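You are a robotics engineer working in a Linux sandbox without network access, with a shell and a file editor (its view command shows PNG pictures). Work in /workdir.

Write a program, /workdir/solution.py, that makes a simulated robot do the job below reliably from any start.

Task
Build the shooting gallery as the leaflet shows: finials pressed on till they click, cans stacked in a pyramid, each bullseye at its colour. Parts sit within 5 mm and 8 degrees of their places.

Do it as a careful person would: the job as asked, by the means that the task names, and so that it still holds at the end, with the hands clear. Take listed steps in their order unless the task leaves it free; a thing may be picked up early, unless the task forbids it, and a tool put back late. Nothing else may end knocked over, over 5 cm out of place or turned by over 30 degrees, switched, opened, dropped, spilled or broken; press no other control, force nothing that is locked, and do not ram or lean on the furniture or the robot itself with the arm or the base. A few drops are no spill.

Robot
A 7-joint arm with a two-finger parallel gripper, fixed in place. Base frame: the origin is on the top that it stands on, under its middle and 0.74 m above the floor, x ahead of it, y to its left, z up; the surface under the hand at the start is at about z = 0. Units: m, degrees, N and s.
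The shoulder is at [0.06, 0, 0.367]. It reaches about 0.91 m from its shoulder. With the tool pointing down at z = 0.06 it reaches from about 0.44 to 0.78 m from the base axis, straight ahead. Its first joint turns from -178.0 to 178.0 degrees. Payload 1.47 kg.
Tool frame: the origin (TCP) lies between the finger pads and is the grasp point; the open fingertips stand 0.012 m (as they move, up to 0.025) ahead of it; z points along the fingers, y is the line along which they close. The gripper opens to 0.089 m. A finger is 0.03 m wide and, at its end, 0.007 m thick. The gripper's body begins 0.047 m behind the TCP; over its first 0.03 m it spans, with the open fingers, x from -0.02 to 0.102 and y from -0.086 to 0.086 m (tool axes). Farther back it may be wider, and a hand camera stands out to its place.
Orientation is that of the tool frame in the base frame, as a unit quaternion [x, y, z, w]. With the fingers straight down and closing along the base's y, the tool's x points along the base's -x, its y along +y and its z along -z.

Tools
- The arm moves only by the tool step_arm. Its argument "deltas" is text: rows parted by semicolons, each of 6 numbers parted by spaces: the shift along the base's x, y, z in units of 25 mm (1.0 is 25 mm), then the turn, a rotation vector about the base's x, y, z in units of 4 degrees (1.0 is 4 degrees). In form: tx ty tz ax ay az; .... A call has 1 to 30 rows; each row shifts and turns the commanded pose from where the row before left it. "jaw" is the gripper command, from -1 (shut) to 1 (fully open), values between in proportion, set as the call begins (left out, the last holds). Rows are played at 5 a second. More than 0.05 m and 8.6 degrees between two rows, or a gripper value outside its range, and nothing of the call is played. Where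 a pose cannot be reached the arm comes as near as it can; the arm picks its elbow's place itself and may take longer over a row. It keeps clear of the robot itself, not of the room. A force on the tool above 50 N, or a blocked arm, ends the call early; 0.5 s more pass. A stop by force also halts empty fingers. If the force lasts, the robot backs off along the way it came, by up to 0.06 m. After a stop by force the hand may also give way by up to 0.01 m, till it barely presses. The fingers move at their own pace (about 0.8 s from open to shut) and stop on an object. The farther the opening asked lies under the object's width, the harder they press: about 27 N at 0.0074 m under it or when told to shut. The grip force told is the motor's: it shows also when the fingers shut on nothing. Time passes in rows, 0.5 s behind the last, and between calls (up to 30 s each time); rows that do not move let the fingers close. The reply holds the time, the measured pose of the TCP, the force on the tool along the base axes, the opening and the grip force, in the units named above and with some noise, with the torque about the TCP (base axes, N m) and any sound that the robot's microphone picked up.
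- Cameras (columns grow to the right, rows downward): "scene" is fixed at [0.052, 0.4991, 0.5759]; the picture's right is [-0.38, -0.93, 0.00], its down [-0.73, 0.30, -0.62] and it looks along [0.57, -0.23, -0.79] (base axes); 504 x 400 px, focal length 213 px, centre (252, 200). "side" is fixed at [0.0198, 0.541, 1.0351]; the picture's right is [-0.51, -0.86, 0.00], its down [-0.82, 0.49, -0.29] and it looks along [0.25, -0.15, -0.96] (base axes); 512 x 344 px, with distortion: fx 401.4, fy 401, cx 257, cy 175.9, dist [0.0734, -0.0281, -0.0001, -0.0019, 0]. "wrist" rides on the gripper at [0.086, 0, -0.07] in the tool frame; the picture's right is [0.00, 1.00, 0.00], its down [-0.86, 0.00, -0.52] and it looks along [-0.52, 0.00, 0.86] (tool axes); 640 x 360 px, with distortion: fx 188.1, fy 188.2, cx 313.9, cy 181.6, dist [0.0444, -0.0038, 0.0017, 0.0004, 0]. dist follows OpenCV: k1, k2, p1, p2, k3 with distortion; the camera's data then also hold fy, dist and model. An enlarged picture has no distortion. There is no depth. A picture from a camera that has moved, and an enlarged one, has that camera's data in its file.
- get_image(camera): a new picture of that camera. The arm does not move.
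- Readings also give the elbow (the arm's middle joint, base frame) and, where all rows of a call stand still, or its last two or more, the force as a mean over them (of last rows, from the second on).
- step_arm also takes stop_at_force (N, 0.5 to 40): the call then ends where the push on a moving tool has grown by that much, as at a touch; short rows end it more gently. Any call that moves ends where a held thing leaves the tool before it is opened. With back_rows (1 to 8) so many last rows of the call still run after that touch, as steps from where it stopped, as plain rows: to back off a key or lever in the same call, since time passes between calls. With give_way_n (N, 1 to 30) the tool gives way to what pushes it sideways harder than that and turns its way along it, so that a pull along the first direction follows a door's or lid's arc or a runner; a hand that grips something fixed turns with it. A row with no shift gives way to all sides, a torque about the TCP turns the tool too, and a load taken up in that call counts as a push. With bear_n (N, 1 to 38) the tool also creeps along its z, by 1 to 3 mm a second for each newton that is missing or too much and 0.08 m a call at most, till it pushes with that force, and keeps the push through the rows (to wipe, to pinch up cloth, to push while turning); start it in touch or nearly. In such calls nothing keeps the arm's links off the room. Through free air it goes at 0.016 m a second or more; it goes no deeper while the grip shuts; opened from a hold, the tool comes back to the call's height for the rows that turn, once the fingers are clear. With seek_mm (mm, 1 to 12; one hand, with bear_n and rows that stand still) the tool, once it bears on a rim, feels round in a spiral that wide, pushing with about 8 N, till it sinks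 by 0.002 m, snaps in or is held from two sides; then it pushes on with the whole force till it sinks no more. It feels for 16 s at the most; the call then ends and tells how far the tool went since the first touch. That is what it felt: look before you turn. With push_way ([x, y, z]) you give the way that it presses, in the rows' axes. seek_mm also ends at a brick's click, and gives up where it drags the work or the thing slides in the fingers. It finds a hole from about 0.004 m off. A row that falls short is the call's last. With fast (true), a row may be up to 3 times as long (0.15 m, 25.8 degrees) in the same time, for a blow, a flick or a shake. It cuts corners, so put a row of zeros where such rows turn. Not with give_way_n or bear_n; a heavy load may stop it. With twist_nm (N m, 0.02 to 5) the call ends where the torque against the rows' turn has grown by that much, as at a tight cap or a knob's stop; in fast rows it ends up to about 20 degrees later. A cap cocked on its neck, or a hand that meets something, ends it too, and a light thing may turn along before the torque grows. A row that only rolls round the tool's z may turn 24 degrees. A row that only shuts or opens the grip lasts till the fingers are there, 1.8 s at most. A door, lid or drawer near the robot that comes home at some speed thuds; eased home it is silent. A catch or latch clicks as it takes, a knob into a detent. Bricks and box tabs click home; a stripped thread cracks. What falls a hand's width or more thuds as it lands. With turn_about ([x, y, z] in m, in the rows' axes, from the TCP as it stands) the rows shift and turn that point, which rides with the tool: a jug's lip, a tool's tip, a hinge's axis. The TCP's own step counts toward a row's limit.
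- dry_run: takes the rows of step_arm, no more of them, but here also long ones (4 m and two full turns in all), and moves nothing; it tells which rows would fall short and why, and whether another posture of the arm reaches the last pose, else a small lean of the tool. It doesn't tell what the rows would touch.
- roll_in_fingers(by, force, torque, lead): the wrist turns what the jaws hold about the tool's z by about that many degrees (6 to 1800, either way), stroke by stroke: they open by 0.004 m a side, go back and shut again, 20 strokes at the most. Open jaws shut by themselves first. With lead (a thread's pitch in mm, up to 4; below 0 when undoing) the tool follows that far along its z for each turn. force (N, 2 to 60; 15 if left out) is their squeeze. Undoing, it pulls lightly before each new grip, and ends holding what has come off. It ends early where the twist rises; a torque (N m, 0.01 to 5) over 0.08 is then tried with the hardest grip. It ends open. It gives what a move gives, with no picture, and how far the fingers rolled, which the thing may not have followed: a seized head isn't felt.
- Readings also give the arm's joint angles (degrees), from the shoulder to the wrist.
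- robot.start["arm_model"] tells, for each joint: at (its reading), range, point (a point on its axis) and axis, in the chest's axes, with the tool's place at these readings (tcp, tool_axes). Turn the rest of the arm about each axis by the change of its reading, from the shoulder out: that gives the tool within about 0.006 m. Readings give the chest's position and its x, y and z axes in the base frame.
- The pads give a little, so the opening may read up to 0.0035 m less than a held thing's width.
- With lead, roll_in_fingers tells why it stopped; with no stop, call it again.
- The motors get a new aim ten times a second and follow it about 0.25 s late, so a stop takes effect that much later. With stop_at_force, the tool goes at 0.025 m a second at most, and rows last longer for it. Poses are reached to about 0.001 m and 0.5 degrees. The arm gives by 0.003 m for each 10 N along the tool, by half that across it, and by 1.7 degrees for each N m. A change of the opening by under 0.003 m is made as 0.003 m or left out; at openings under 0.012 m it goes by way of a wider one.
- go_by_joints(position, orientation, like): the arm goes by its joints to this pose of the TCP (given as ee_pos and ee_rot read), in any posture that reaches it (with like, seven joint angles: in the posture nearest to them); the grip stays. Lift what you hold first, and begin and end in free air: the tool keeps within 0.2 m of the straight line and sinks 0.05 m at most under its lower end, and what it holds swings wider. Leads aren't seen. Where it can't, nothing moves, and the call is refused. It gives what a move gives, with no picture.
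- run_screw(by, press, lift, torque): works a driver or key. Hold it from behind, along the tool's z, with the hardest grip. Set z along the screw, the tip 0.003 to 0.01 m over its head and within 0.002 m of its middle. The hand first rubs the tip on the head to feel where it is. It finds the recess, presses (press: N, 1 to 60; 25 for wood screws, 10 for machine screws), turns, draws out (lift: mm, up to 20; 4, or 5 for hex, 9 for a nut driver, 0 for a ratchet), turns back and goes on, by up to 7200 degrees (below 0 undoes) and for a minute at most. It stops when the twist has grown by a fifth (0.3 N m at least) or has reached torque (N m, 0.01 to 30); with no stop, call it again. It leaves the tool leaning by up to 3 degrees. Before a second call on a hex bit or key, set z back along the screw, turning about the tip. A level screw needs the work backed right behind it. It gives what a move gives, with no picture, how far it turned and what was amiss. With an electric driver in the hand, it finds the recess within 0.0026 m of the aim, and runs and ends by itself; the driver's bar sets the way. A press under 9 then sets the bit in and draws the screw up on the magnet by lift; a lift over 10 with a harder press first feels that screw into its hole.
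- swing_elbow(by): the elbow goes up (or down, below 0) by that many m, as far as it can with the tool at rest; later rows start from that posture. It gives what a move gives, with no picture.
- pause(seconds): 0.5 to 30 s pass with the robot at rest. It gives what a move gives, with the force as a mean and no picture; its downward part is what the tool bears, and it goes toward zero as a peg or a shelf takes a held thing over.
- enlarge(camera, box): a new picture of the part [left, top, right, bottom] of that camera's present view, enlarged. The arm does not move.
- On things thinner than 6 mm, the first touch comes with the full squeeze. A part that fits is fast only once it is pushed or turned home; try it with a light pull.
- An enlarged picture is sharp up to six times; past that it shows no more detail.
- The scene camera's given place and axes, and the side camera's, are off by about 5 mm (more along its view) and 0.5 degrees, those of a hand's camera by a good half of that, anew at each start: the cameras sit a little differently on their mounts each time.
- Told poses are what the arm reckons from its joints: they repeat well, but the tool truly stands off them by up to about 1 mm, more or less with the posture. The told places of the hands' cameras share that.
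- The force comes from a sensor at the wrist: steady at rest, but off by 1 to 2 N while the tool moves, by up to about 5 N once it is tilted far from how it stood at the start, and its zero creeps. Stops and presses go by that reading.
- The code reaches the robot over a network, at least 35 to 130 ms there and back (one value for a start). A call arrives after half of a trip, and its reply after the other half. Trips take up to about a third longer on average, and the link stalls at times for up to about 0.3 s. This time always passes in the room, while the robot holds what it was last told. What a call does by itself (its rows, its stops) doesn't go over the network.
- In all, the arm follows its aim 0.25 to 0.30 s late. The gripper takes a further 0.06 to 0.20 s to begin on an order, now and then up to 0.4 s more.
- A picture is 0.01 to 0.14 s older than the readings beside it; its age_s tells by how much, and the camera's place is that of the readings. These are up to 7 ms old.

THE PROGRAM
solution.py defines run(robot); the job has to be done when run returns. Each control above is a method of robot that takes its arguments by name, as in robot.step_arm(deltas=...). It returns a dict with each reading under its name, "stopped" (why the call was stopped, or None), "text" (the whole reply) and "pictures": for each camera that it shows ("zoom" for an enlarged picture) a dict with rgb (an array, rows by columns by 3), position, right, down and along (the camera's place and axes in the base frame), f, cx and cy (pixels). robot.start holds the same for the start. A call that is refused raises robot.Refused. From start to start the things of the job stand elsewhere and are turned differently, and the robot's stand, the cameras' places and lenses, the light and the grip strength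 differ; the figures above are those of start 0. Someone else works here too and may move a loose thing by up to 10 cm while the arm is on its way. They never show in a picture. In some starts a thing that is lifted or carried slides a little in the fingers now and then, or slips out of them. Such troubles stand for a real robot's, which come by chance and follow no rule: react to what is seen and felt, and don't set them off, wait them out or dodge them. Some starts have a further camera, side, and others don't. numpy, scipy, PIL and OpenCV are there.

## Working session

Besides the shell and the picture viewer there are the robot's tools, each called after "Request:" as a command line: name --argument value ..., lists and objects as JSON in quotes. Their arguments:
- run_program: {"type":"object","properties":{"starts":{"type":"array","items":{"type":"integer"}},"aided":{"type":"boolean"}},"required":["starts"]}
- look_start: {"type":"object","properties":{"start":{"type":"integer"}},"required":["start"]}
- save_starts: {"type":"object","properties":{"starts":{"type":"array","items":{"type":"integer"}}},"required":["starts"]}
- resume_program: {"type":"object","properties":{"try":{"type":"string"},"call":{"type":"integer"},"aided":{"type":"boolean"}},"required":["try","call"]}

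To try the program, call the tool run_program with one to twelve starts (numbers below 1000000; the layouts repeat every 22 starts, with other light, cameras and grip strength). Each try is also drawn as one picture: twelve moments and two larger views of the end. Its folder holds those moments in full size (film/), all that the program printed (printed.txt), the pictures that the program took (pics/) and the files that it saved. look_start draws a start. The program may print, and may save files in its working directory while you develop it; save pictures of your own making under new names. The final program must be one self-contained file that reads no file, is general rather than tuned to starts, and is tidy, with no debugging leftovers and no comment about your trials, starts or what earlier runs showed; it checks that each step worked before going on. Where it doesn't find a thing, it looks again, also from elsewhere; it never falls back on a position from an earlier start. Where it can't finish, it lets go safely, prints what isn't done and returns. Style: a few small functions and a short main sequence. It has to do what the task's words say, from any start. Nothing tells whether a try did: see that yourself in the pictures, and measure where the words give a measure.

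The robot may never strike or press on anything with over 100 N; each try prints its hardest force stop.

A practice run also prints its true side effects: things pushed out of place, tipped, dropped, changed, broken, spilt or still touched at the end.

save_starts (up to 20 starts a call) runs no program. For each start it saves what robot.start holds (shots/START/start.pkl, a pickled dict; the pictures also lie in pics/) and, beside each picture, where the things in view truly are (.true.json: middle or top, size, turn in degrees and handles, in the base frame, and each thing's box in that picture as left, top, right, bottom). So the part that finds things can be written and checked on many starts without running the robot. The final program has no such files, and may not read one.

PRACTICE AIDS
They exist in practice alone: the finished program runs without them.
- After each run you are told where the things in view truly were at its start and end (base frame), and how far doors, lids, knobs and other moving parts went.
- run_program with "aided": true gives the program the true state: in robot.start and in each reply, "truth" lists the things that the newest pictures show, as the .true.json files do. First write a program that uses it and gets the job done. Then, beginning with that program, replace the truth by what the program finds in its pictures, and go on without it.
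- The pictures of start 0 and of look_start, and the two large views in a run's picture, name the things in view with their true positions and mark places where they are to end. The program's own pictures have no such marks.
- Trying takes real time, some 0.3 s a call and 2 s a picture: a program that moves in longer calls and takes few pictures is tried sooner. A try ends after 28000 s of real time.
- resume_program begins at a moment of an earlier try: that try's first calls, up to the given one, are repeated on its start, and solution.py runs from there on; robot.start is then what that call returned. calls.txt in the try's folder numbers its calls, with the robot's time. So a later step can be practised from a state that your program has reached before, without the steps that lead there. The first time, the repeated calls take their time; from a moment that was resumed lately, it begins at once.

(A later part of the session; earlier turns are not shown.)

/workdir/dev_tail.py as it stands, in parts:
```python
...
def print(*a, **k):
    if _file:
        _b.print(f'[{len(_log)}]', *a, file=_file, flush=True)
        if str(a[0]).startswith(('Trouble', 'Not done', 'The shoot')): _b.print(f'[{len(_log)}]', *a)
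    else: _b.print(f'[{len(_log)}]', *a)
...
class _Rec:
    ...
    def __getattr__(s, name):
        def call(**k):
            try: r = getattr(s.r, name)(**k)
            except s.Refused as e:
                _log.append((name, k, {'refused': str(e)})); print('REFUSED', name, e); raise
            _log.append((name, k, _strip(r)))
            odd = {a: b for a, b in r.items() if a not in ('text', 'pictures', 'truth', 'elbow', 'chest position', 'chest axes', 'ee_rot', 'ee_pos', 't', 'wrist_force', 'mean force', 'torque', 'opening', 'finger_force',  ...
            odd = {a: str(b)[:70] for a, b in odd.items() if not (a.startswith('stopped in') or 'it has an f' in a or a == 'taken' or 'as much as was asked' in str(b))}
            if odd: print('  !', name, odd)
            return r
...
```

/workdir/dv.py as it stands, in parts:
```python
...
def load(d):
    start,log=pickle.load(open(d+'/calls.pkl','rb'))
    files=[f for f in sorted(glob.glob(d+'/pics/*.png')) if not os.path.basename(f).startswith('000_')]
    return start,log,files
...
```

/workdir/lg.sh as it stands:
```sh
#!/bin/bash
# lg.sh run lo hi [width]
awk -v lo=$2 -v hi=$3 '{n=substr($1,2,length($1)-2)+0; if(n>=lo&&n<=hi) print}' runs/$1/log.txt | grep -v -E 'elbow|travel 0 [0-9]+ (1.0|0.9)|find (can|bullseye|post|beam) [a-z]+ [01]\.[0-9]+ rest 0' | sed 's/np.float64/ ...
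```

Request:
run_program --starts '[1,3,6,7,12,14,16,18]'

```text
start 1: the program ran to its end; ended at 2260 s after 1091 calls; force stops 0; side effects: none; picture: runs/024_start1/film.png
truly, at the start (base frame, m): grooved post middle [0.605, -0.373, 0.086], turned -180.0 degrees; grooved post middle [0.185, -0.373, 0.086], turned 0.0 degrees; green back slat middle [0.395, -0.36, 0.029], turned -180.0 degrees; teal back slat middle [0.73, -0.263, 0.029], turned -90.0 degrees; blue back slat middle [0.395, -0.4, 0.029], turned -180.0 degrees; red roof beam middle [0.06, -0.263, 0.017], turned -90.0 degrees; yellow bullseye middle [0.67, -0.173, 0.043], turned -180.0 degrees; red bullseye middle [0.598, -0.273, 0.043], turned -180.0 degrees; blue bullseye middle [0.67, -0.273, 0.043], turned -180.0 degrees; green bullseye middle [0.598, -0.173, 0.043], turned -180.0 degrees; orange toy can middle [0.219, -0.304, 0.025], turned 105.0 degrees; orange toy can middle [0.144, -0.311, 0.025], turned -109.0 degrees; orange toy can middle [0.192, -0.228, 0.025], turned -180.0 degrees; orange toy can middle [0.126, -0.228, 0.025], turned -180.0 degrees; orange toy can middle [0.192, -0.158, 0.025], turned -180.0 degrees; orange toy can middle [0.126, -0.158, 0.025], turned -180.0 degrees
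truly, at the end (base frame, m): grooved post middle [0.457, -0.336, 0.03], turned -92.0 degrees; grooved post middle [0.274, -0.291, 0.089], turned 0.0 degrees; green back slat middle [0.391, -0.36, 0.029], turned 180.0 degrees; teal back slat middle [0.73, -0.263, 0.029], turned -90.0 degrees; blue back slat middle [0.395, -0.4, 0.029], turned 180.0 degrees; red roof beam middle [0.06, -0.263, 0.017], turned -90.0 degrees; yellow bullseye middle [0.67, -0.173, 0.043], turned 180.0 degrees; red bullseye middle [0.598, -0.273, 0.043], turned -179.0 degrees; blue bullseye middle [0.67, -0.273, 0.043], turned 180.0 degrees; green bullseye middle [0.598, -0.173, 0.043], turned 180.0 degrees; orange toy can middle [0.219, -0.304, 0.025], turned 104.0 degrees; orange toy can middle [0.144, -0.311, 0.025], turned -109.0 degrees; orange toy can middle [0.192, -0.228, 0.025], turned 180.0 degrees; orange toy can middle [0.126, -0.228, 0.025], turned 180.0 degrees; orange toy can middle [0.192, -0.158, 0.025], turned 180.0 degrees; orange toy can middle [0.126, -0.158, 0.025], turned 180.0 degrees
[99] Trouble: test drop post [-186.  114.   48.   -0.    0.   -0.]
[99] Trouble with the wood post: test
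[197] Trouble with the wood post: the fingers did not get round it
[297] Trouble with the wood post: the fingers did not get round it
[478] Trouble with the wood post: there is no way to grip it
[564] Trouble with the wood post: there is no way to grip it
[743] Trouble with the wood post: there is no way to grip it
[828] Trouble with the wood post: there is no way to grip it
[1004] Trouble with the wood post: there is no way to grip it
[1090] Trouble with the wood post: there is no way to grip it
[1091] Not done: wood post, green slat, teal slat, blue slat, red beam
calls 1091 pictures 428 real s 2569

start 3: the program ran to its end; ended at 1002 s after 584 calls; force stops 0; side effects: none; picture: runs/024_start3/film.png
truly, at the start (base frame, m): grooved post middle [0.605, -0.423, 0.086], turned -180.0 degrees; grooved post middle [0.185, -0.423, 0.086], turned 0.0 degrees; green back slat middle [0.395, -0.41, 0.029], turned 180.0 degrees; teal back slat middle [0.73, -0.313, 0.029], turned -90.0 degrees; blue back slat middle [0.395, -0.45, 0.029], turned 180.0 degrees; red roof beam middle [0.06, -0.313, 0.017], turned -90.0 degrees; yellow bullseye middle [0.67, -0.223, 0.043], turned 180.0 degrees; red bullseye middle [0.598, -0.323, 0.043], turned 180.0 degrees; blue bullseye middle [0.67, -0.323, 0.043], turned 180.0 degrees; green bullseye middle [0.598, -0.223, 0.043], turned 180.0 degrees; orange toy can middle [0.186, -0.334, 0.025], turned 135.0 degrees; orange toy can middle [0.123, -0.372, 0.025], turned 180.0 degrees; orange toy can middle [0.192, -0.278, 0.025], turned 180.0 degrees; orange toy can middle [0.126, -0.278, 0.025], turned 180.0 degrees; orange toy can middle [0.192, -0.208, 0.025], turned 180.0 degrees; orange toy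 can middle [0.126, -0.208, 0.025], turned 180.0 degrees
truly, at the end (base frame, m): grooved post middle [0.515, -0.342, 0.089], turned -180.0 degrees; grooved post middle [0.275, -0.342, 0.089], turned 0.0 degrees; green back slat middle [0.395, -0.342, 0.047], turned -180.0 degrees; teal back slat middle [0.396, -0.342, 0.083], turned 0.0 degrees; blue back slat middle [0.395, -0.342, 0.119], turned -180.0 degrees; red roof beam middle [0.396, -0.342, 0.145], turned 0.0 degrees; yellow bullseye middle [0.67, -0.223, 0.043], turned 180.0 degrees; red bullseye middle [0.598, -0.323, 0.043], turned -180.0 degrees; blue bullseye middle [0.67, -0.323, 0.043], turned 180.0 degrees; green bullseye middle [0.598, -0.223, 0.043], turned -180.0 degrees; orange toy can middle [0.213, -0.32, 0.025], turned 136.0 degrees; orange toy can middle [0.124, -0.374, 0.025], turned 180.0 degrees; orange toy can middle [0.192, -0.278, 0.025], turned -180.0 degrees; orange toy can middle [0.165, -0.271, 0.025], turned -154.0 degrees; orange toy can middle [0.192, -0.208, 0.025], turned -180.0 degrees; orange toy can middle [0.126, -0.208, 0.025], turned -180.0 degrees
[66] Trouble: test drop post [ 180.  109.   48.   -0.    1. -180.]
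[66] Trouble with the wood post: test
[150] Trouble: test drop post [-211.  134.   48.   -0.    0.   -0.]
[150] Trouble with the wood post: test
[236] Trouble: test drop slat [ -1. 122.  32.   0.  -0.   0.]
[236] Trouble with the green slat: test
[325] Trouble: test drop slat [-336.   24.  117.   -1.    1.  -90.]
[325] Trouble with the teal slat: test
[511] Trouble: test drop beam [277.  40. 182.   0.  -0. -76.]
[511] Trouble with the red beam: test
[584] The shooting gallery is built.
calls 584 pictures 164 real s 732

start 6: the program ran to its end; ended at 1799 s after 1107 calls; force stops 0; side effects: none; picture: runs/024_start6/film.png
truly, at the start (base frame, m): grooved post middle [0.605, -0.423, 0.086], turned -180.0 degrees; grooved post middle [0.185, -0.423, 0.086], turned 0.0 degrees; green back slat middle [0.395, -0.41, 0.029], turned 180.0 degrees; teal back slat middle [0.73, -0.313, 0.029], turned -90.0 degrees; blue back slat middle [0.395, -0.45, 0.029], turned 180.0 degrees; red roof beam middle [0.06, -0.313, 0.017], turned -90.0 degrees; yellow bullseye middle [0.67, -0.223, 0.043], turned 180.0 degrees; red bullseye middle [0.598, -0.323, 0.043], turned 180.0 degrees; blue bullseye middle [0.67, -0.323, 0.043], turned 180.0 degrees; green bullseye middle [0.598, -0.223, 0.043], turned 180.0 degrees; orange toy can middle [0.217, -0.329, 0.025], turned 101.0 degrees; orange toy can middle [0.114, -0.34, 0.025], turned -3.0 degrees; orange toy can middle [0.192, -0.278, 0.025], turned 180.0 degrees; orange toy can middle [0.126, -0.278, 0.025], turned 180.0 degrees; orange toy can middle [0.192, -0.208, 0.025], turned 180.0 degrees; orange toy can middle [0.126, -0.208, 0.025], turned 180.0 degrees
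truly, at the end (base frame, m): grooved post middle [0.515, -0.342, 0.089], turned 180.0 degrees; grooved post middle [0.275, -0.342, 0.089], turned 0.0 degrees; green back slat middle [0.395, -0.342, 0.047], turned 180.0 degrees; teal back slat middle [0.4, -0.391, 0.025], turned 0.0 degrees; blue back slat middle [0.394, -0.342, 0.083], turned 180.0 degrees; red roof beam middle [0.06, -0.313, 0.017], turned -90.0 degrees; yellow bullseye middle [0.67, -0.223, 0.043], turned -180.0 degrees; red bullseye middle [0.598, -0.323, 0.043], turned -180.0 degrees; blue bullseye middle [0.67, -0.323, 0.043], turned 180.0 degrees; green bullseye middle [0.598, -0.223, 0.043], turned -180.0 degrees; orange toy can middle [0.217, -0.329, 0.025], turned 101.0 degrees; orange toy can middle [0.114, -0.34, 0.025], turned -3.0 degrees; orange toy can middle [0.192, -0.278, 0.025], turned -180.0 degrees; orange toy can middle [0.126, -0.278, 0.025], turned -180.0 degrees; orange toy can middle [0.192, -0.208, 0.025], turned -180.0 degrees; orange toy can middle [0.126, -0.208, 0.025], turned -180.0 degrees
[69] Trouble: test drop post [ 210.  135.   28.   -0.   -0. -180.]
[69] Trouble with the wood post: test
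[151] Trouble: test drop post [-208.  136.   48.    0.    0.   -0.]
[151] Trouble with the wood post: test
[269] Trouble: test drop slat [-319.   24.  173.    0.   -0.  -85.]
[269] Trouble with the teal slat: test
[357] Trouble: test drop slat [  0. 162. 116.  -0.  -0.   0.]
[357] Trouble with the blue slat: test
[459] Trouble with the blue slat: it does not go in
[529] Trouble with the blue slat: it is not where it should be
[639] Trouble with the blue slat: none was found
[734] Trouble with the blue slat: none was found
[831] Trouble with the blue slat: none was found
[915] Trouble with the blue slat: none was found
[1010] Trouble with the blue slat: none was found
[1106] Trouble with the blue slat: none was found
[1107] Not done: blue slat, red beam
calls 1107 pictures 399 real s 1266

start 7: the program ran to its end; ended at 2665 s after 1335 calls; force stops 1, the hardest at 50 N; side effects: none; picture: runs/024_start7/film.png
truly, at the start (base frame, m): grooved post middle [0.655, -0.373, 0.086], turned -180.0 degrees; grooved post middle [0.235, -0.373, 0.086], turned 0.0 degrees; green back slat middle [0.445, -0.36, 0.029], turned -180.0 degrees; teal back slat middle [0.78, -0.263, 0.029], turned -90.0 degrees; blue back slat middle [0.445, -0.4, 0.029], turned -180.0 degrees; red roof beam middle [0.11, -0.263, 0.017], turned -90.0 degrees; yellow bullseye middle [0.72, -0.173, 0.043], turned -180.0 degrees; red bullseye middle [0.648, -0.273, 0.043], turned -180.0 degrees; blue bullseye middle [0.72, -0.273, 0.043], turned -180.0 degrees; green bullseye middle [0.648, -0.173, 0.043], turned -180.0 degrees; orange toy can middle [0.242, -0.298, 0.025], turned -180.0 degrees; orange toy can middle [0.188, -0.313, 0.025], turned 92.0 degrees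; orange toy can middle [0.242, -0.228, 0.025], turned -180.0 degrees; orange toy can middle [0.171, -0.254, 0.025], turned -135.0 degrees; orange toy can middle [0.242, -0.158, 0.025], turned -180.0 degrees; orange toy can middle [0.176, -0.158, 0.025], turned -180.0 degrees
truly, at the end (base frame, m): grooved post middle [0.747, -0.016, 0.02], turned 153.0 degrees; grooved post middle [0.324, -0.284, 0.089], turned 3.0 degrees; green back slat middle [0.446, -0.347, 0.029], turned -178.0 degrees; teal back slat middle [0.777, -0.24, 0.029], turned -87.0 degrees; blue back slat middle [0.447, -0.387, 0.029], turned -178.0 degrees; red roof beam middle [0.107, -0.265, 0.017], turned -87.0 degrees; yellow bullseye middle [0.749, -0.046, 0.003], turned -146.0 degrees; red bullseye middle [0.654, -0.283, 0.021], turned -169.0 degrees; blue bullseye middle [0.712, -0.21, 0.02], turned -171.0 degrees; green bullseye middle [0.641, -0.154, 0.043], turned -178.0 degrees; orange toy can middle [0.241, -0.294, 0.025], turned -177.0 degrees; orange toy can middle [0.188, -0.311, 0.025], turned 94.0 degrees; orange toy can middle [0.238, -0.224, 0.025], turned -177.0 degrees; orange toy can middle [0.168, -0.253, 0.025], turned -133.0 degrees; orange toy can middle [0.235, -0.154, 0.025], turned -177.0 degrees; orange toy can middle [0.169, -0.157, 0.025], turned -177.0 degrees
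[94] Trouble: test drop post [-160.   90.   47.    0.    0.    0.]
[94] Trouble with the wood post: test
[208] Trouble with the wood post: the arm was stopped in row 11: the force on the tool passed its limit at 50 N (the readings are from after the stop)
[335] Trouble with the wood post: the arm was stopped in row 3: the force on the tool changed by as much as was asked
[489] Trouble with the wood post: the fingers did not get round it
[655] Trouble with the wood post: it does not go in
[830] Trouble with the wood post: it is not where it should be
[945] Trouble with the wood post: the arm was stopped in row 7: the held thing left the tool
[1186] Trouble with the wood post: none was found
[1333] Trouble with the wood post: it does not go in
[1335] Not done: wood post, green slat, teal slat, blue slat, red beam
calls 1335 pictures 486 real s 2715

start 12: the program ran to its end; ended at 3336 s after 1784 calls; force stops 0; side effects: none; picture: runs/024_start12/film.png
truly, at the start (base frame, m): grooved post middle [0.366, 0.232, 0.086], turned -45.0 degrees; grooved post middle [0.663, -0.065, 0.086], turned 135.0 degrees; green back slat middle [0.506, 0.074, 0.029], turned -45.0 degrees; teal back slat middle [0.2, 0.243, 0.029], turned 45.0 degrees; blue back slat middle [0.534, 0.103, 0.029], turned -45.0 degrees; red roof beam middle [0.674, -0.231, 0.017], turned 45.0 degrees; yellow bullseye middle [0.179, 0.136, 0.043], turned -45.0 degrees; red bullseye middle [0.301, 0.156, 0.043], turned -45.0 degrees; blue bullseye middle [0.25, 0.207, 0.043], turned -45.0 degrees; green bullseye middle [0.23, 0.086, 0.043], turned -45.0 degrees; orange toy can middle [0.605, -0.113, 0.025], turned -45.0 degrees; orange toy can middle [0.652, -0.16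, 0.025], turned -45.0 degrees; orange toy can middle [0.556, -0.163, 0.025], turned -45.0 degrees; orange toy can middle [0.602, -0.209, 0.025], turned -45.0 degrees; orange toy can middle [0.506, -0.212, 0.025], turned -45.0 degrees; orange toy can middle [0.553, -0.259, 0.025], turned -45.0 degrees
truly, at the end (base frame, m): grooved post middle [0.373, 0.111, 0.089], turned -45.0 degrees; grooved post middle [0.543, -0.059, 0.089], turned 135.0 degrees; green back slat middle [0.458, 0.025, 0.047], turned -45.0 degrees; teal back slat middle [0.459, 0.026, 0.083], turned -45.0 degrees; blue back slat middle [0.5, 0.041, 0.023], turned -45.0 degrees; red roof beam middle [0.674, -0.231, 0.017], turned 45.0 degrees; yellow bullseye middle [0.179, 0.136, 0.043], turned -45.0 degrees; red bullseye middle [0.301, 0.156, 0.043], turned -43.0 degrees; blue bullseye middle [0.25, 0.207, 0.043], turned -47.0 degrees; green bullseye middle [0.23, 0.086, 0.043], turned -45.0 degrees; orange toy can middle [0.605, -0.113, 0.025], turned -45.0 degrees; orange toy can middle [0.652, -0.16, 0.025], turned -45.0 degrees; orange toy can middle [0.556, -0.163, 0.025], turned -45.0 degrees; orange toy can middle [0.602, -0.209, 0.025], turned -45.0 degrees; orange toy can middle [0.506, -0.212, 0.025], turned -45.0 degrees; orange toy can middle [0.553, -0.259, 0.025], turned -45.0 degrees
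[161] Trouble: test drop slat [-116.   59.  173.    0.    0.   30.]
[161] Trouble with the teal slat: test
[265] Trouble with the teal slat: the fingers did not get round it
[368] Trouble with the teal slat: the fingers did not get round it
[571] Trouble with the teal slat: the fingers did not get round it
[677] Trouble with the teal slat: the fingers did not get round it
[887] Trouble with the teal slat: the fingers did not get round it
[987] Trouble with the teal slat: the fingers did not get round it
[1256] Trouble: test drop slat [  1. 108. 174.  -0.  -0.  -0.]
[1256] Trouble with the blue slat: test
[1346] Trouble with the blue slat: there is no way to grip it
[1386] Trouble with the blue slat: there is no way to grip it
[1476] Trouble with the blue slat: there is no way to grip it
[1518] Trouble with the blue slat: there is no way to grip it
[1609] Trouble with the blue slat: there is no way to grip it
[1650] Trouble with the blue slat: there is no way to grip it
[1741] Trouble with the blue slat: there is no way to grip it
[1783] Trouble with the blue slat: there is no way to grip it
[1784] Not done: blue slat, red beam
calls 1784 pictures 596 real s 2304

start 14: the program ran to its end; ended at 601 s after 355 calls; force stops 0; side effects: none; picture: runs/024_start14/film.png
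truly, at the start (base frame, m): grooved post middle [0.555, -0.423, 0.086], turned -180.0 degrees; grooved post middle [0.135, -0.423, 0.086], turned 0.0 degrees; green back slat middle [0.345, -0.41, 0.029], turned 180.0 degrees; teal back slat middle [0.68, -0.313, 0.029], turned -90.0 degrees; blue back slat middle [0.345, -0.45, 0.029], turned 180.0 degrees; red roof beam middle [0.01, -0.313, 0.017], turned -90.0 degrees; yellow bullseye middle [0.62, -0.223, 0.043], turned 180.0 degrees; red bullseye middle [0.548, -0.323, 0.043], turned 180.0 degrees; blue bullseye middle [0.62, -0.323, 0.043], turned 180.0 degrees; green bullseye middle [0.548, -0.223, 0.043], turned 180.0 degrees; orange toy can middle [0.142, -0.348, 0.025], turned 180.0 degrees; orange toy can middle [0.088, -0.378, 0.025], turned 170.0 degrees; orange toy can middle [0.142, -0.278, 0.025], turned 180.0 degrees; orange toy can middle [0.053, -0.289, 0.025], turned 99.0 degrees; orange toy can middle [0.142, -0.208, 0.025], turned 180.0 degrees; orange toy can middle [0.076, -0.208, 0.025], turned 180.0 degrees
truly, at the end (base frame, m): grooved post middle [0.465, -0.342, 0.089], turned -180.0 degrees; grooved post middle [0.225, -0.342, 0.089], turned 0.0 degrees; green back slat middle [0.345, -0.343, 0.047], turned 180.0 degrees; teal back slat middle [0.345, -0.343, 0.083], turned 0.0 degrees; blue back slat middle [0.346, -0.342, 0.119], turned 180.0 degrees; red roof beam middle [0.344, -0.343, 0.145], turned 0.0 degrees; yellow bullseye middle [0.62, -0.223, 0.043], turned 180.0 degrees; red bullseye middle [0.548, -0.323, 0.043], turned 180.0 degrees; blue bullseye middle [0.62, -0.323, 0.043], turned 180.0 degrees; green bullseye middle [0.548, -0.223, 0.043], turned 180.0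 degrees; orange toy can middle [0.142, -0.348, 0.025], turned 180.0 degrees; orange toy can middle [0.088, -0.378, 0.025], turned 170.0 degrees; orange toy can middle [0.142, -0.278, 0.025], turned 180.0 degrees; orange toy can middle [0.053, -0.289, 0.025], turned 99.0 degrees; orange toy can middle [0.142, -0.208, 0.025], turned 180.0 degrees; orange toy can middle [0.076, -0.208, 0.025], turned 180.0 degrees
[132] Trouble: test drop slat [ -1. 122. 173.   0.   0.   0.]
[132] Trouble with the green slat: test
[279] Trouble: test drop beam [335.  26.  96.  -0.  -0. -90.]
[279] Trouble with the red beam: test
[355] The shooting gallery is built.
calls 355 pictures 88 real s 399

start 16: the program ran to its end; ended at 1510 s after 789 calls; force stops 0; side effects: none; picture: runs/024_start16/film.png
truly, at the start (base frame, m): grooved post middle [0.366, 0.232, 0.086], turned -45.0 degrees; grooved post middle [0.663, -0.065, 0.086], turned 135.0 degrees; green back slat middle [0.506, 0.074, 0.029], turned -45.0 degrees; teal back slat middle [0.2, 0.243, 0.029], turned 45.0 degrees; blue back slat middle [0.534, 0.103, 0.029], turned -45.0 degrees; red roof beam middle [0.674, -0.231, 0.017], turned 45.0 degrees; yellow bullseye middle [0.179, 0.136, 0.043], turned -45.0 degrees; red bullseye middle [0.301, 0.156, 0.043], turned -45.0 degrees; blue bullseye middle [0.25, 0.207, 0.043], turned -45.0 degrees; green bullseye middle [0.23, 0.086, 0.043], turned -45.0 degrees; orange toy can middle [0.605, -0.113, 0.025], turned -45.0 degrees; orange toy can middle [0.652, -0.16, 0.025], turned -45.0 degrees; orange toy can middle [0.556, -0.163, 0.025], turned -45.0 degrees; orange toy can middle [0.602, -0.209, 0.025], turned -45.0 degrees; orange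 toy can middle [0.506, -0.212, 0.025], turned -45.0 degrees; orange toy can middle [0.553, -0.259, 0.025], turned -45.0 degrees
truly, at the end (base frame, m): grooved post middle [0.373, 0.111, 0.089], turned -45.0 degrees; grooved post middle [0.542, -0.059, 0.089], turned 135.0 degrees; green back slat middle [0.458, 0.027, 0.047], turned -45.0 degrees; teal back slat middle [0.321, 0.179, 0.024], turned 5.0 degrees; blue back slat middle [0.534, 0.103, 0.029], turned -45.0 degrees; red roof beam middle [0.674, -0.231, 0.017], turned 45.0 degrees; yellow bullseye middle [0.179, 0.136, 0.043], turned -45.0 degrees; red bullseye middle [0.3, 0.152, 0.043], turned -44.0 degrees; blue bullseye middle [0.248, 0.204, 0.043], turned -45.0 degrees; green bullseye middle [0.23, 0.086, 0.043], turned -45.0 degrees; orange toy can middle [0.605, -0.113, 0.025], turned -45.0 degrees; orange toy can middle [0.652, -0.16, 0.025], turned -45.0 degrees; orange toy can middle [0.556, -0.163, 0.025], turned -45.0 degrees; orange toy can middle [0.602, -0.209, 0.025], turned -45.0 degrees; orange toy can middle [0.506, -0.212, 0.025], turned -45.0 degrees; orange toy can middle [0.553, -0.259, 0.025], turned -45.0 degrees
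[77] Trouble: test drop post [-160.   90.   48.   -0.    0.    0.]
[77] Trouble with the wood post: test
[132] Trouble with the wood post: the fingers did not get round it
[312] Trouble: test drop slat [  1. 122.  32.   0.   0.   0.]
[312] Trouble with the green slat: test
[399] Trouble: test drop slat [-200.   65.  173.    0.    0.   53.]
[399] Trouble with the teal slat: test
[497] Trouble with the teal slat: there is no way to grip it
[538] Trouble with the teal slat: there is no way to grip it
[580] Trouble with the teal slat: there is no way to push it clear
[621] Trouble with the teal slat: there is no way to grip it
[662] Trouble with the teal slat: there is no way to push it clear
[704] Trouble with the teal slat: there is no way to grip it
[746] Trouble with the teal slat: there is no way to push it clear
[788] Trouble with the teal slat: there is no way to grip it
[789] Not done: teal slat, blue slat, red beam
calls 789 pictures 255 real s 1187

start 18: the program ran to its end; ended at 1271 s after 759 calls; force stops 0; side effects: none; picture: runs/024_start18/film.png
truly, at the start (base frame, m): grooved post middle [0.505, -0.423, 0.086], turned -180.0 degrees; grooved post middle [0.085, -0.423, 0.086], turned 0.0 degrees; green back slat middle [0.295, -0.41, 0.029], turned 180.0 degrees; teal back slat middle [0.63, -0.313, 0.029], turned -90.0 degrees; blue back slat middle [0.295, -0.45, 0.029], turned 180.0 degrees; red roof beam middle [-0.04, -0.313, 0.017], turned -90.0 degrees; yellow bullseye middle [0.57, -0.223, 0.043], turned 180.0 degrees; red bullseye middle [0.498, -0.323, 0.043], turned 180.0 degrees; blue bullseye middle [0.57, -0.323, 0.043], turned 180.0 degrees; green bullseye middle [0.498, -0.223, 0.043], turned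 180.0 degrees; orange toy can middle [0.105, -0.327, 0.025], turned -123.0 degrees; orange toy can middle [0.051, -0.334, 0.025], turned 70.0 degrees; orange toy can middle [0.078, -0.282, 0.025], turned 94.0 degrees; orange toy can middle [0.008, -0.278, 0.025], turned -111.0 degrees; orange toy can middle [0.092, -0.208, 0.025], turned 180.0 degrees; orange toy can middle [0.026, -0.208, 0.025], turned 180.0 degrees
truly, at the end (base frame, m): grooved post middle [0.415, -0.342, 0.089], turned 180.0 degrees; grooved post middle [0.175, -0.342, 0.089], turned 0.0 degrees; green back slat middle [0.295, -0.342, 0.047], turned -180.0 degrees; teal back slat middle [0.295, -0.341, 0.083], turned 0.0 degrees; blue back slat middle [0.295, -0.342, 0.119], turned 180.0 degrees; red roof beam middle [-0.04, -0.313, 0.017], turned -90.0 degrees; yellow bullseye middle [0.57, -0.223, 0.043], turned -180.0 degrees; red bullseye middle [0.498, -0.323, 0.043], turned -180.0 degrees; blue bullseye middle [0.57, -0.323, 0.043], turned -180.0 degrees; green bullseye middle [0.498, -0.223, 0.043], turned -180.0 degrees; orange toy can middle [0.105, -0.327, 0.025], turned -123.0 degrees; orange toy can middle [0.051, -0.334, 0.025], turned 70.0 degrees; orange toy can middle [0.078, -0.282, 0.025], turned 94.0 degrees; orange toy can middle [0.001, -0.23, 0.025], turned -116.0 degrees; orange toy can middle [0.092, -0.208, 0.025], turned -180.0 degrees; orange toy can middle [0.026, -0.208, 0.025], turned -180.0 degrees
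[75] Trouble: test drop post [199. 126.  48.   1.   0. 180.]
[75] Trouble with the wood post: test
[239] Trouble: test drop slat [ -1. 109. 173.   0.   0.  -0.]
[239] Trouble with the blue slat: test
[317] Trouble with the red beam: the fingers did not get round it
[371] Trouble with the red beam: the fingers did not get round it
[433] Trouble with the red beam: the fingers did not get round it
[487] Trouble with the red beam: the fingers did not get round it
[541] Trouble with the red beam: the fingers did not get round it
[595] Trouble with the red beam: the fingers did not get round it
[651] Trouble with the red beam: the fingers did not get round it
[705] Trouble with the red beam: the fingers did not get round it
[758] Trouble with the red beam: the fingers did not get round it
[759] Not done: red beam
calls 759 pictures 226 real s 719
```

```bash
cd /workdir && ./lg.sh 024_start18 300 375 | cut -c1-220 | tail -40; echo ------; ./lg.sh 024_start6 262 460 | cut -c1-220 | grep -v "travel\|elbow" | tail -70
```

```text
[300] lined up [-0.47 -0.45 -0.33 -0.12 -0.02 -0.34]
[301] lowered [-0.77 0.32 0.07 0.11 -0.02 -0.33] [-0.3, 0.4, 1.1] [-0.03, -0.04, 0.03] 6.0 True
[308] sight slat [ 0. 0.18 0.2 1.61 0.01 -0.2 ] 1.0 [] 0
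[308] RESULT slat blue [ 0. 0.18 0.2 1.61 0.01 -0.2 ]
[308] plan beam red rest 0 cost 2.3 grip [ 70. -0. 2.3 0. 0. 180. ] pick [335. -44. 2.] yaw 90 tilt 0 roll 0 49 seat
[314] sight beam [-0.15 -1.07 0.2 -0. 0. 0.11] 0.99 [] 0
[317] Trouble with the red beam: the fingers did not get round it
[361] leaflet [14.82 -3.73 0. -0. 0. -0.41] 0.6629834254143646
[361] plan beam red rest 0 cost 2.3 grip [ 70. -0. 3.7 7.9 -0. 179.8] pick [335. -44. 4.] yaw 90 tilt 5 roll 0 32 seat
[368] sight beam [-0.09 -0.88 0.25 -0. -0. 0.08] 0.99 [] 0
[371] Trouble with the red beam: the fingers did not get round it
------
[266] closed 5.9 [-0.56 0.63 0.28] [0.4, -0.1, -0.1] [0.0, -0.03, 0.0] 27.3
[267] lifted 5.9 [-0.5, 0.2, -0.6] [-0.04, -0.06, 0.02]
[269] ! step_arm {'heard': 'thud'}
[269] Trouble: test drop slat [-319. 24. 173. 0. -0. -85.]
[269] Trouble with the teal slat: test
[306] leaflet [ 2.66 -0.92 0. -0. -0. -0.68] 0.7133757961783439
[306] find slat blue 0.83 rest 0 [ 1. 162. -0. 0. -0. -0.] rivals 0
[306] find slat teal 0.73 rest 0 [-320. 22. 1. 0. -0. 95.] rivals 0
[306] plan slat teal rest 0 cost 1.8 grip [-20.2 0. 10.8 31.3 -0. 177.3] pick [-321. 42. 12.] yaw 95 tilt 20 roll 0 25 seat
[313] sight slat [ 1.14 0.11 0.08 -0. 0. -0.72] 0.97 [] 0
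[320] closed 5.9 [-0.46 -0.02 0.47] [-0.2, -0.4, -0.3] [0.04, -0.02, 0.0] 27.2
[321] lifted 5.9 [-0.1, -0.4, -0.6] [0.04, 0.0, -0.01]
[328] in hand [-0.03 0.01 2.48 0. 0.08 0.04] [0.79, 0.85, 0.88]
[332] lined up [-0.22 -0.23 0.26 -0.34 0.01 0.04]
[333] lowered [-0.83 -0.31 -4.27 0.32 -0.33 -0.2 ] [-1.3, -0.5, -0.3] [0.05, -0.1, 0.01] 5.9 True
[341] sight slat [-0. -0. 0.16 0.16 -0.01 -0.05] 1.0 [] 0
[341] RESULT slat teal [-0. -0. 0.16 0.16 -0.01 -0.05]
[341] plan slat blue rest 0 cost 0.7 grip [-20. 0. 5.5 0. 0. 180. ] pick [-19. 162. 5.] yaw 180 tilt 0 roll 0 144 seat
[347] sight slat [-1.66 0.03 0.21 0. 0. 0.21] 0.97 [] 0
[354] closed 5.9 [-0.36 -0.2 0.09] [0.2, -0.4, -0.4] [0.07, 0.04, -0.01] 26.8
[355] lifted 5.9 [-0.3, -0.6, -0.3] [0.09, -0.05, -0.01]
[357] ! step_arm {'heard': 'thud'}
[357] Trouble: test drop slat [ 0. 162. 116. -0. -0. 0.]
[357] Trouble with the blue slat: test
[395] leaflet [ 2.61 -0.99 0. -0. -0. -0.7 ] 0.7533333333333333
[395] find slat blue 0.79 rest 0 [ 10. 157. -0. 0. 0. 3.] rivals 0
[395] plan slat blue rest 0 cost 0.7 grip [-20. 0. 5.5 0. 0. 180. ] pick [-10. 156. 5.] yaw -177 tilt 0 roll 0 154 seat
[402] sight slat [-0.74 0.36 0.21 -0. 0. -0.08] 0.95 [] 0
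[409] closed 5.9 [-0.65 0.07 0.6 ] [0.1, 0.6, 0.0] [0.06, 0.05, -0.09] 27.0
[410] lifted 5.9 [-0.2, -0.7, -0.2] [0.11, -0.04, -0.01]
[414] in hand [-0.04 -0.07 6.79 0.01 0.18 -0. ] [0.9, 0.92, 0.91]
[418] lined up [ 0.1 0.17 -0.46 0.01 0.07 -0.41]
[419] lowered [ 0.02 0.98 19.07 -0.1 0.53 0.28] [0.1, -0.5, 0.7] [0.11, -0.11, 0.02] 5.9 True
[422] in hand [-2.3 0.03 -0.3 0. 8.65 0.06] [0.54, 0.95, 1.0]
[426] lined up [ 0.34 -1.16 0.23 -0.01 0.23 -0.21]
[427] lowered [ 0.56 0.32 19.14 0.1 0.46 -0.08] [-0.1, -0.8, 0.1] [0.12, 0.07, -0.02] 5.9 True
[430] in hand [-3.53 0.02 -0.95 -0.02 9. 0.04] [0.34, 0.86, 0.88]
[434] lined up [-0.74 0.34 -0.33 -0.29 0.34 0.03]
[435] lowered [ 1. 0.49 8.73 -0.05 -0.11 -0.05] [-0.2, -0.7, -0.9] [0.11, -0.02, -0.04] 5.9 True
[438] in hand [-0.09 -0.04 -0.04 -0.03 0.05 -0.03] [0.87, 0.89, 0.9]
[439] lined up [-0.28 0.05 -0.31 -0.08 -0.06 -0.08]
[440] lowered [ 0.92 0.35 10.39 -0.08 -0.06 -0.08] [0.1, -0.6, -0.9] [0.08, 0.03, -0.03] 5.9 True
[443] in hand [-0.09 -0.02 -0.03 -0.04 0.06 0.01] [0.88, 0.89, 0.9]
[446] lined up [-0.28 0.04 -0.23 0.45 0. 0.02]
[447] lowered [ 0.05 0.77 8.38 -0.01 0.23 -0.05] [-0.9, -0.3, 0.3] [0.14, 0.01, -0.04] 5.9 True
[450] in hand [-0.05 -0.03 -0.07 -0.04 0.04 0. ] [0.88, 0.89, 0.89]
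[454] lined up [ 0.71 -0.05 0.64 -0.41 -0.07 0.01]
[455] lowered [-0.23 -0.32 8.3 0.42 0.05 -0.09] [-0.6, -0.8, 0.3] [0.07, -0.03, -0.05] 5.9 True
[459] Trouble with the blue slat: it does not go in
```

```bash
cd /workdir && ./lg.sh 024_start7 90 340 | cut -c1-220 | grep -v "elbow\|find bull\|find can\|find fin" | tail -90
```

```text
[225] ! step_arm {'stops so far': '1, the hardest at 50 N'}
[228] ! step_arm {'stops so far': '1, the hardest at 50 N'}
[229] ! step_arm {'stops so far': '1, the hardest at 50 N'}
[232] ! step_arm {'stops so far': '1, the hardest at 50 N'}
[233] ! step_arm {'stops so far': '1, the hardest at 50 N'}
[236] ! step_arm {'stops so far': '1, the hardest at 50 N'}
[237] ! go_by_joints {'stops so far': '1, the hardest at 50 N'}
[238] ! step_arm {'stops so far': '1, the hardest at 50 N'}
[241] ! step_arm {'stops so far': '1, the hardest at 50 N'}
[242] ! go_by_joints {'stops so far': '1, the hardest at 50 N'}
[243] ! step_arm {'stops so far': '1, the hardest at 50 N'}
[246] ! step_arm {'stops so far': '1, the hardest at 50 N'}
[247] ! go_by_joints {'stops so far': '1, the hardest at 50 N'}
[248] ! go_by_joints {'stops so far': '1, the hardest at 50 N'}
[249] ! step_arm {'stops so far': '1, the hardest at 50 N'}
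[251] leaflet [ 0.09 0.43 0. -0. 0. -0.04] 0.7
[251] find slat blue 0.71 rest 0 [ -3. 148. 0. -0. 0. 2.] rivals 0
[251] find slat green 0.87 rest 0 [ -0. 109. 1. 0. 0. 2.] rivals 0
[251] find slat teal 0.75 rest 0 [-332. 2. 2. 0. 0. 92.] rivals 0
[252] ! step_arm {'stops so far': '1, the hardest at 50 N'}
[253] ! go_by_joints {'stops so far': '1, the hardest at 50 N'}
[254] ! step_arm {'stops so far': '1, the hardest at 50 N'}
[257] ! step_arm {'stops so far': '1, the hardest at 50 N'}
[258] ! go_by_joints {'stops so far': '1, the hardest at 50 N'}
[259] ! step_arm {'stops so far': '1, the hardest at 50 N'}
[260] ! step_arm {'stops so far': '1, the hardest at 50 N'}
[263] ! step_arm {'stops so far': '1, the hardest at 50 N'}
[264] ! step_arm {'stops so far': '1, the hardest at 50 N'}
[267] ! step_arm {'stops so far': '1, the hardest at 50 N'}
[268] ! go_by_joints {'stops so far': '1, the hardest at 50 N'}
[269] ! step_arm {'stops so far': '1, the hardest at 50 N'}
[272] ! step_arm {'stops so far': '1, the hardest at 50 N'}
[273] ! step_arm {'stops so far': '1, the hardest at 50 N'}
[276] ! step_arm {'stops so far': '1, the hardest at 50 N'}
[277] ! go_by_joints {'stops so far': '1, the hardest at 50 N'}
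[278] ! step_arm {'stops so far': '1, the hardest at 50 N'}
[281] ! step_arm {'stops so far': '1, the hardest at 50 N'}
[282] ! step_arm {'stops so far': '1, the hardest at 50 N'}
[284] leaflet [ 0.55 0.56 0. -0. 0. -0.01] 0.6742671009771987
[284] find slat blue 0.71 rest 0 [ -3. 148. 0. -0. 0. 2.] rivals 0
[284] find slat green 0.87 rest 0 [ -0. 109. 1. 0. 0. 2.] rivals 0
[284] find slat teal 0.76 rest 0 [-332. -0. 1. 0. 0. 92.] rivals 0
[285] ! step_arm {'stops so far': '1, the hardest at 50 N'}
[286] ! go_by_joints {'stops so far': '1, the hardest at 50 N'}
[287] ! step_arm {'stops so far': '1, the hardest at 50 N'}
[288] ! step_arm {'stops so far': '1, the hardest at 50 N'}
[291] ! step_arm {'stops so far': '1, the hardest at 50 N'}
[292] ! step_arm {'stops so far': '1, the hardest at 50 N'}
[295] ! step_arm {'stops so far': '1, the hardest at 50 N'}
[296] ! step_arm {'stops so far': '1, the hardest at 50 N'}
[298] inspect post wood -194 172 1:0.34 2:0.32 1:0.28 1:0.27 2:0.23
[299] ! step_arm {'stops so far': '1, the hardest at 50 N'}
[300] ! step_arm {'stops so far': '1, the hardest at 50 N'}
[303] ! step_arm {'stops so far': '1, the hardest at 50 N'}
[304] ! step_arm {'stops so far': '1, the hardest at 50 N'}
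[307] ! step_arm {'stops so far': '1, the hardest at 50 N'}
[308] ! step_arm {'stops so far': '1, the hardest at 50 N'}
[310] inspect post wood -242 71 2:0.72 2:0.72 4:0.67 4:0.67 2:0.65
[310] find post wood 0.72 rest 2 [-241. 71. 0. -0. 0. -174.] 2:0.72 4:0.67 4:0.67 rivals 4
[310] plan post wood rest 2 cost 1.3 grip [ 0. -4.7 72. -83.7 -83.7 -58.6] pick [-251. 70. 10.] yaw -174 tilt 20 roll 0 79 [-176.16 -6.16 14. ]
[311] ! step_arm {'stops so far': '1, the hardest at 50 N'}
[312] ! step_arm {'stops so far': '1, the hardest at 50 N'}
[313] ! go_by_joints {'stops so far': '1, the hardest at 50 N'}
[314] ! go_by_joints {'stops so far': '1, the hardest at 50 N'}
[315] ! step_arm {'stops so far': '1, the hardest at 50 N'}
[317] sight post [ 0.3 0.17 -0.14 0. 0. -0.08] 0.99 [0.84 0.82 0.77 0.47] 2
[319] ! step_arm {'stops so far': '1, the hardest at 50 N'}
[320] ! step_arm {'stops so far': '1, the hardest at 50 N'}
[321] ! step_arm {'stops so far': '1, the hardest at 50 N'}
[322] ! step_arm {'stops so far': '1, the hardest at 50 N'}
[323] ! step_arm {'stops so far': '1, the hardest at 50 N'}
[324] ! step_arm {'stops so far': '1, the hardest at 50 N'}
[324] closed 23.9 [ 0.52 -0.48 -0.13] [-0.7, -0.9, 0.6] [0.11, -0.02, 0.05] 28.2
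[325] ! step_arm {'stops so far': '1, the hardest at 50 N'}
[325] lifted 23.9 [-0.7, -0.7, -0.2] [0.08, -0.1, 0.04]
[326] ! step_arm {'stops so far': '1, the hardest at 50 N'}
[327] ! go_by_joints {'stops so far': '1, the hardest at 50 N'}
[328] ! go_by_joints {'stops so far': '1, the hardest at 50 N'}
[329] ! step_arm {'stops so far': '1, the hardest at 50 N'}
[331] in hand [-0.01 -0.36 8.59 4.77 -4.87 -0.24] [0.51, 0.83, 0.85]
[332] ! step_arm {'stops so far': '1, the hardest at 50 N'}
[333] ! step_arm {'stops so far': '1, the hardest at 50 N'}
[334] ! step_arm {'stops so far': '1, the hardest at 50 N'}
[335] ! step_arm {'stops so far': '1, the hardest at 50 N'}
[335] Trouble with the wood post: the arm was stopped in row 3: the force on the tool changed by as much as was asked
[336] ! step_arm {'stops so far': '1, the hardest at 50 N'}
[337] ! step_arm {'stops so far': '1, the hardest at 50 N'}
[338] ! step_arm {'stops so far': '1, the hardest at 50 N'}
[339] ! step_arm {'stops so far': '1, the hardest at 50 N'}
[340] ! go_by_joints {'stops so far': '1, the hardest at 50 N'}
```

```bash
cd /workdir && sed -i "s/a == 'taken' or/a in ('taken', 'stops so far') or/" dev_tail.py && ./lg.sh 024_start7 90 210 | cut -c1-240 | grep -v "elbow\|find bull\|find can\|find fin\|so far" | tail -40; python3 - <<'E'
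import pickle,numpy as np
s,log=pickle.load(open('runs/024_start18/calls.pkl','rb'))
for i in range(312,319):
    n,k,r=log[i]
    print(i+1,n,{a:(str(b)[:60]) for a,b in k.items()},r.get('ee_pos'),r.get('wrist_force'),r.get('opening'),r.get('stopped'))
E
```

```text
[91] closed 28.1 [-0.12 -0.31 0.04] [-0.3, -0.1, -0.1] [0.01, -0.06, 0.0] 27.8
[92] lifted 28.1 [-0.3, -0.2, -0.7] [0.02, -0.06, 0.0]
[94] Trouble: test drop post [-160. 90. 47. 0. 0. 0.]
[94] Trouble with the wood post: test
[134] leaflet [ 0.2 0.33 -0. -0. 0. -0.06] 0.7615894039735099
[134] find slat blue 0.89 rest 0 [ 0. 162. -0. 0. -0. 0.] rivals 0
[134] find slat green 0.85 rest 0 [ 0. 122. -0. 0. -0. 0.] rivals 0
[134] find slat teal 0.80 rest 0 [-335. 24. 1. 0. 0. 90.] rivals 0
[167] leaflet [ 0.69 0.47 -0. -0. 0. -0.03] 0.688135593220339
[167] find slat blue 0.89 rest 0 [ 0. 162. -0. 0. -0. 0.] rivals 0
[167] find slat green 0.85 rest 0 [ 0. 122. -0. 0. -0. 0.] rivals 0
[167] find slat teal 0.76 rest 0 [-335. 24. 1. 0. 0. 90.] rivals 0
[181] inspect post wood -197 74 1:0.37 2:0.34 4:0.34 1:0.30 4:0.28
[193] inspect post wood -242 74 2:0.92 2:0.92 4:0.75 4:0.75 4:0.70
[193] find post wood 0.92 rest 2 [-241. 74. 1. -0. -0. -178.] 2:0.92 4:0.75 4:0.75 rivals 3
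[193] plan post wood rest 2 cost 1.1 grip [ 0. -10. 52. -69.3 -69.3 -69.3] pick [-231. 74. 5.] yaw -178 tilt 0 roll 0 27 [ -38. -175. 3.]
[199] sight post [ 0.31 0.16 -0.4 0. 0. -0.03] 0.95 [0.79 0.74 0.73] 2
[203] closed 23.9 [ 0.1 0.22 -0.35] [0.0, -1.0, -0.3] [0.15, -0.03, 0.01] 28.5
[204] lifted 23.9 [0.2, -0.9, -1.0] [0.13, 0.04, 0.0]
[208] Trouble with the wood post: the arm was stopped in row 11: the force on the tool passed its limit at 50 N (the readings are from after the stop)
313 enlarge {'camera': 'wrist', 'box': '[162, 0, 453, 164]'} None None None None
314 enlarge {'camera': 'wrist', 'box': '[212, 148, 406, 257]'} None None None None
315 dry_run {'deltas': '-0.0069 0.0370 -1.3827 0.0405 -0.0000 0.0237'} None None None None
316 step_arm {'deltas': '-0.0069 0.0370 -0.1827 0.0405 -0.0000 0.0237;0.0000 0.0000 0'} [-0.0405, -0.2427, 0.0687] [-0.3, 0.5, 0.7] 0.0396 None
317 step_arm {'deltas': '0.0030 0.0024 -0.1730 0.0058 -0.0000 0.0034;0.0030 0.0024 -0', 'stop_at_force': '6'} [-0.0399, -0.2429, 0.0626] [-0.2, 0.3, 0.7] 0.0396 stopped in row 3: the force on the tool changed by as much as was asked; the commanded pose now lies on the row's line, as far along as the tool got
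318 step_arm {'deltas': '0.0000 -0.0000 0.4000 0.0000 -0.0000 0.0000;0.0000 -0.0000 0', 'stop_at_force': '15'} [-0.0399, -0.242, 0.1128] [0.0, 0.2, 0.5] 0.0396 None
319 step_arm {'deltas': '0.0000 0.0000 0.0000 -0.0000 0.0000 -0.0000;0.0000 0.0000 0.'} [0.2724, -0.2329, 0.2467] [-0.2, 0.2, 0.6] 0.0396 None
```

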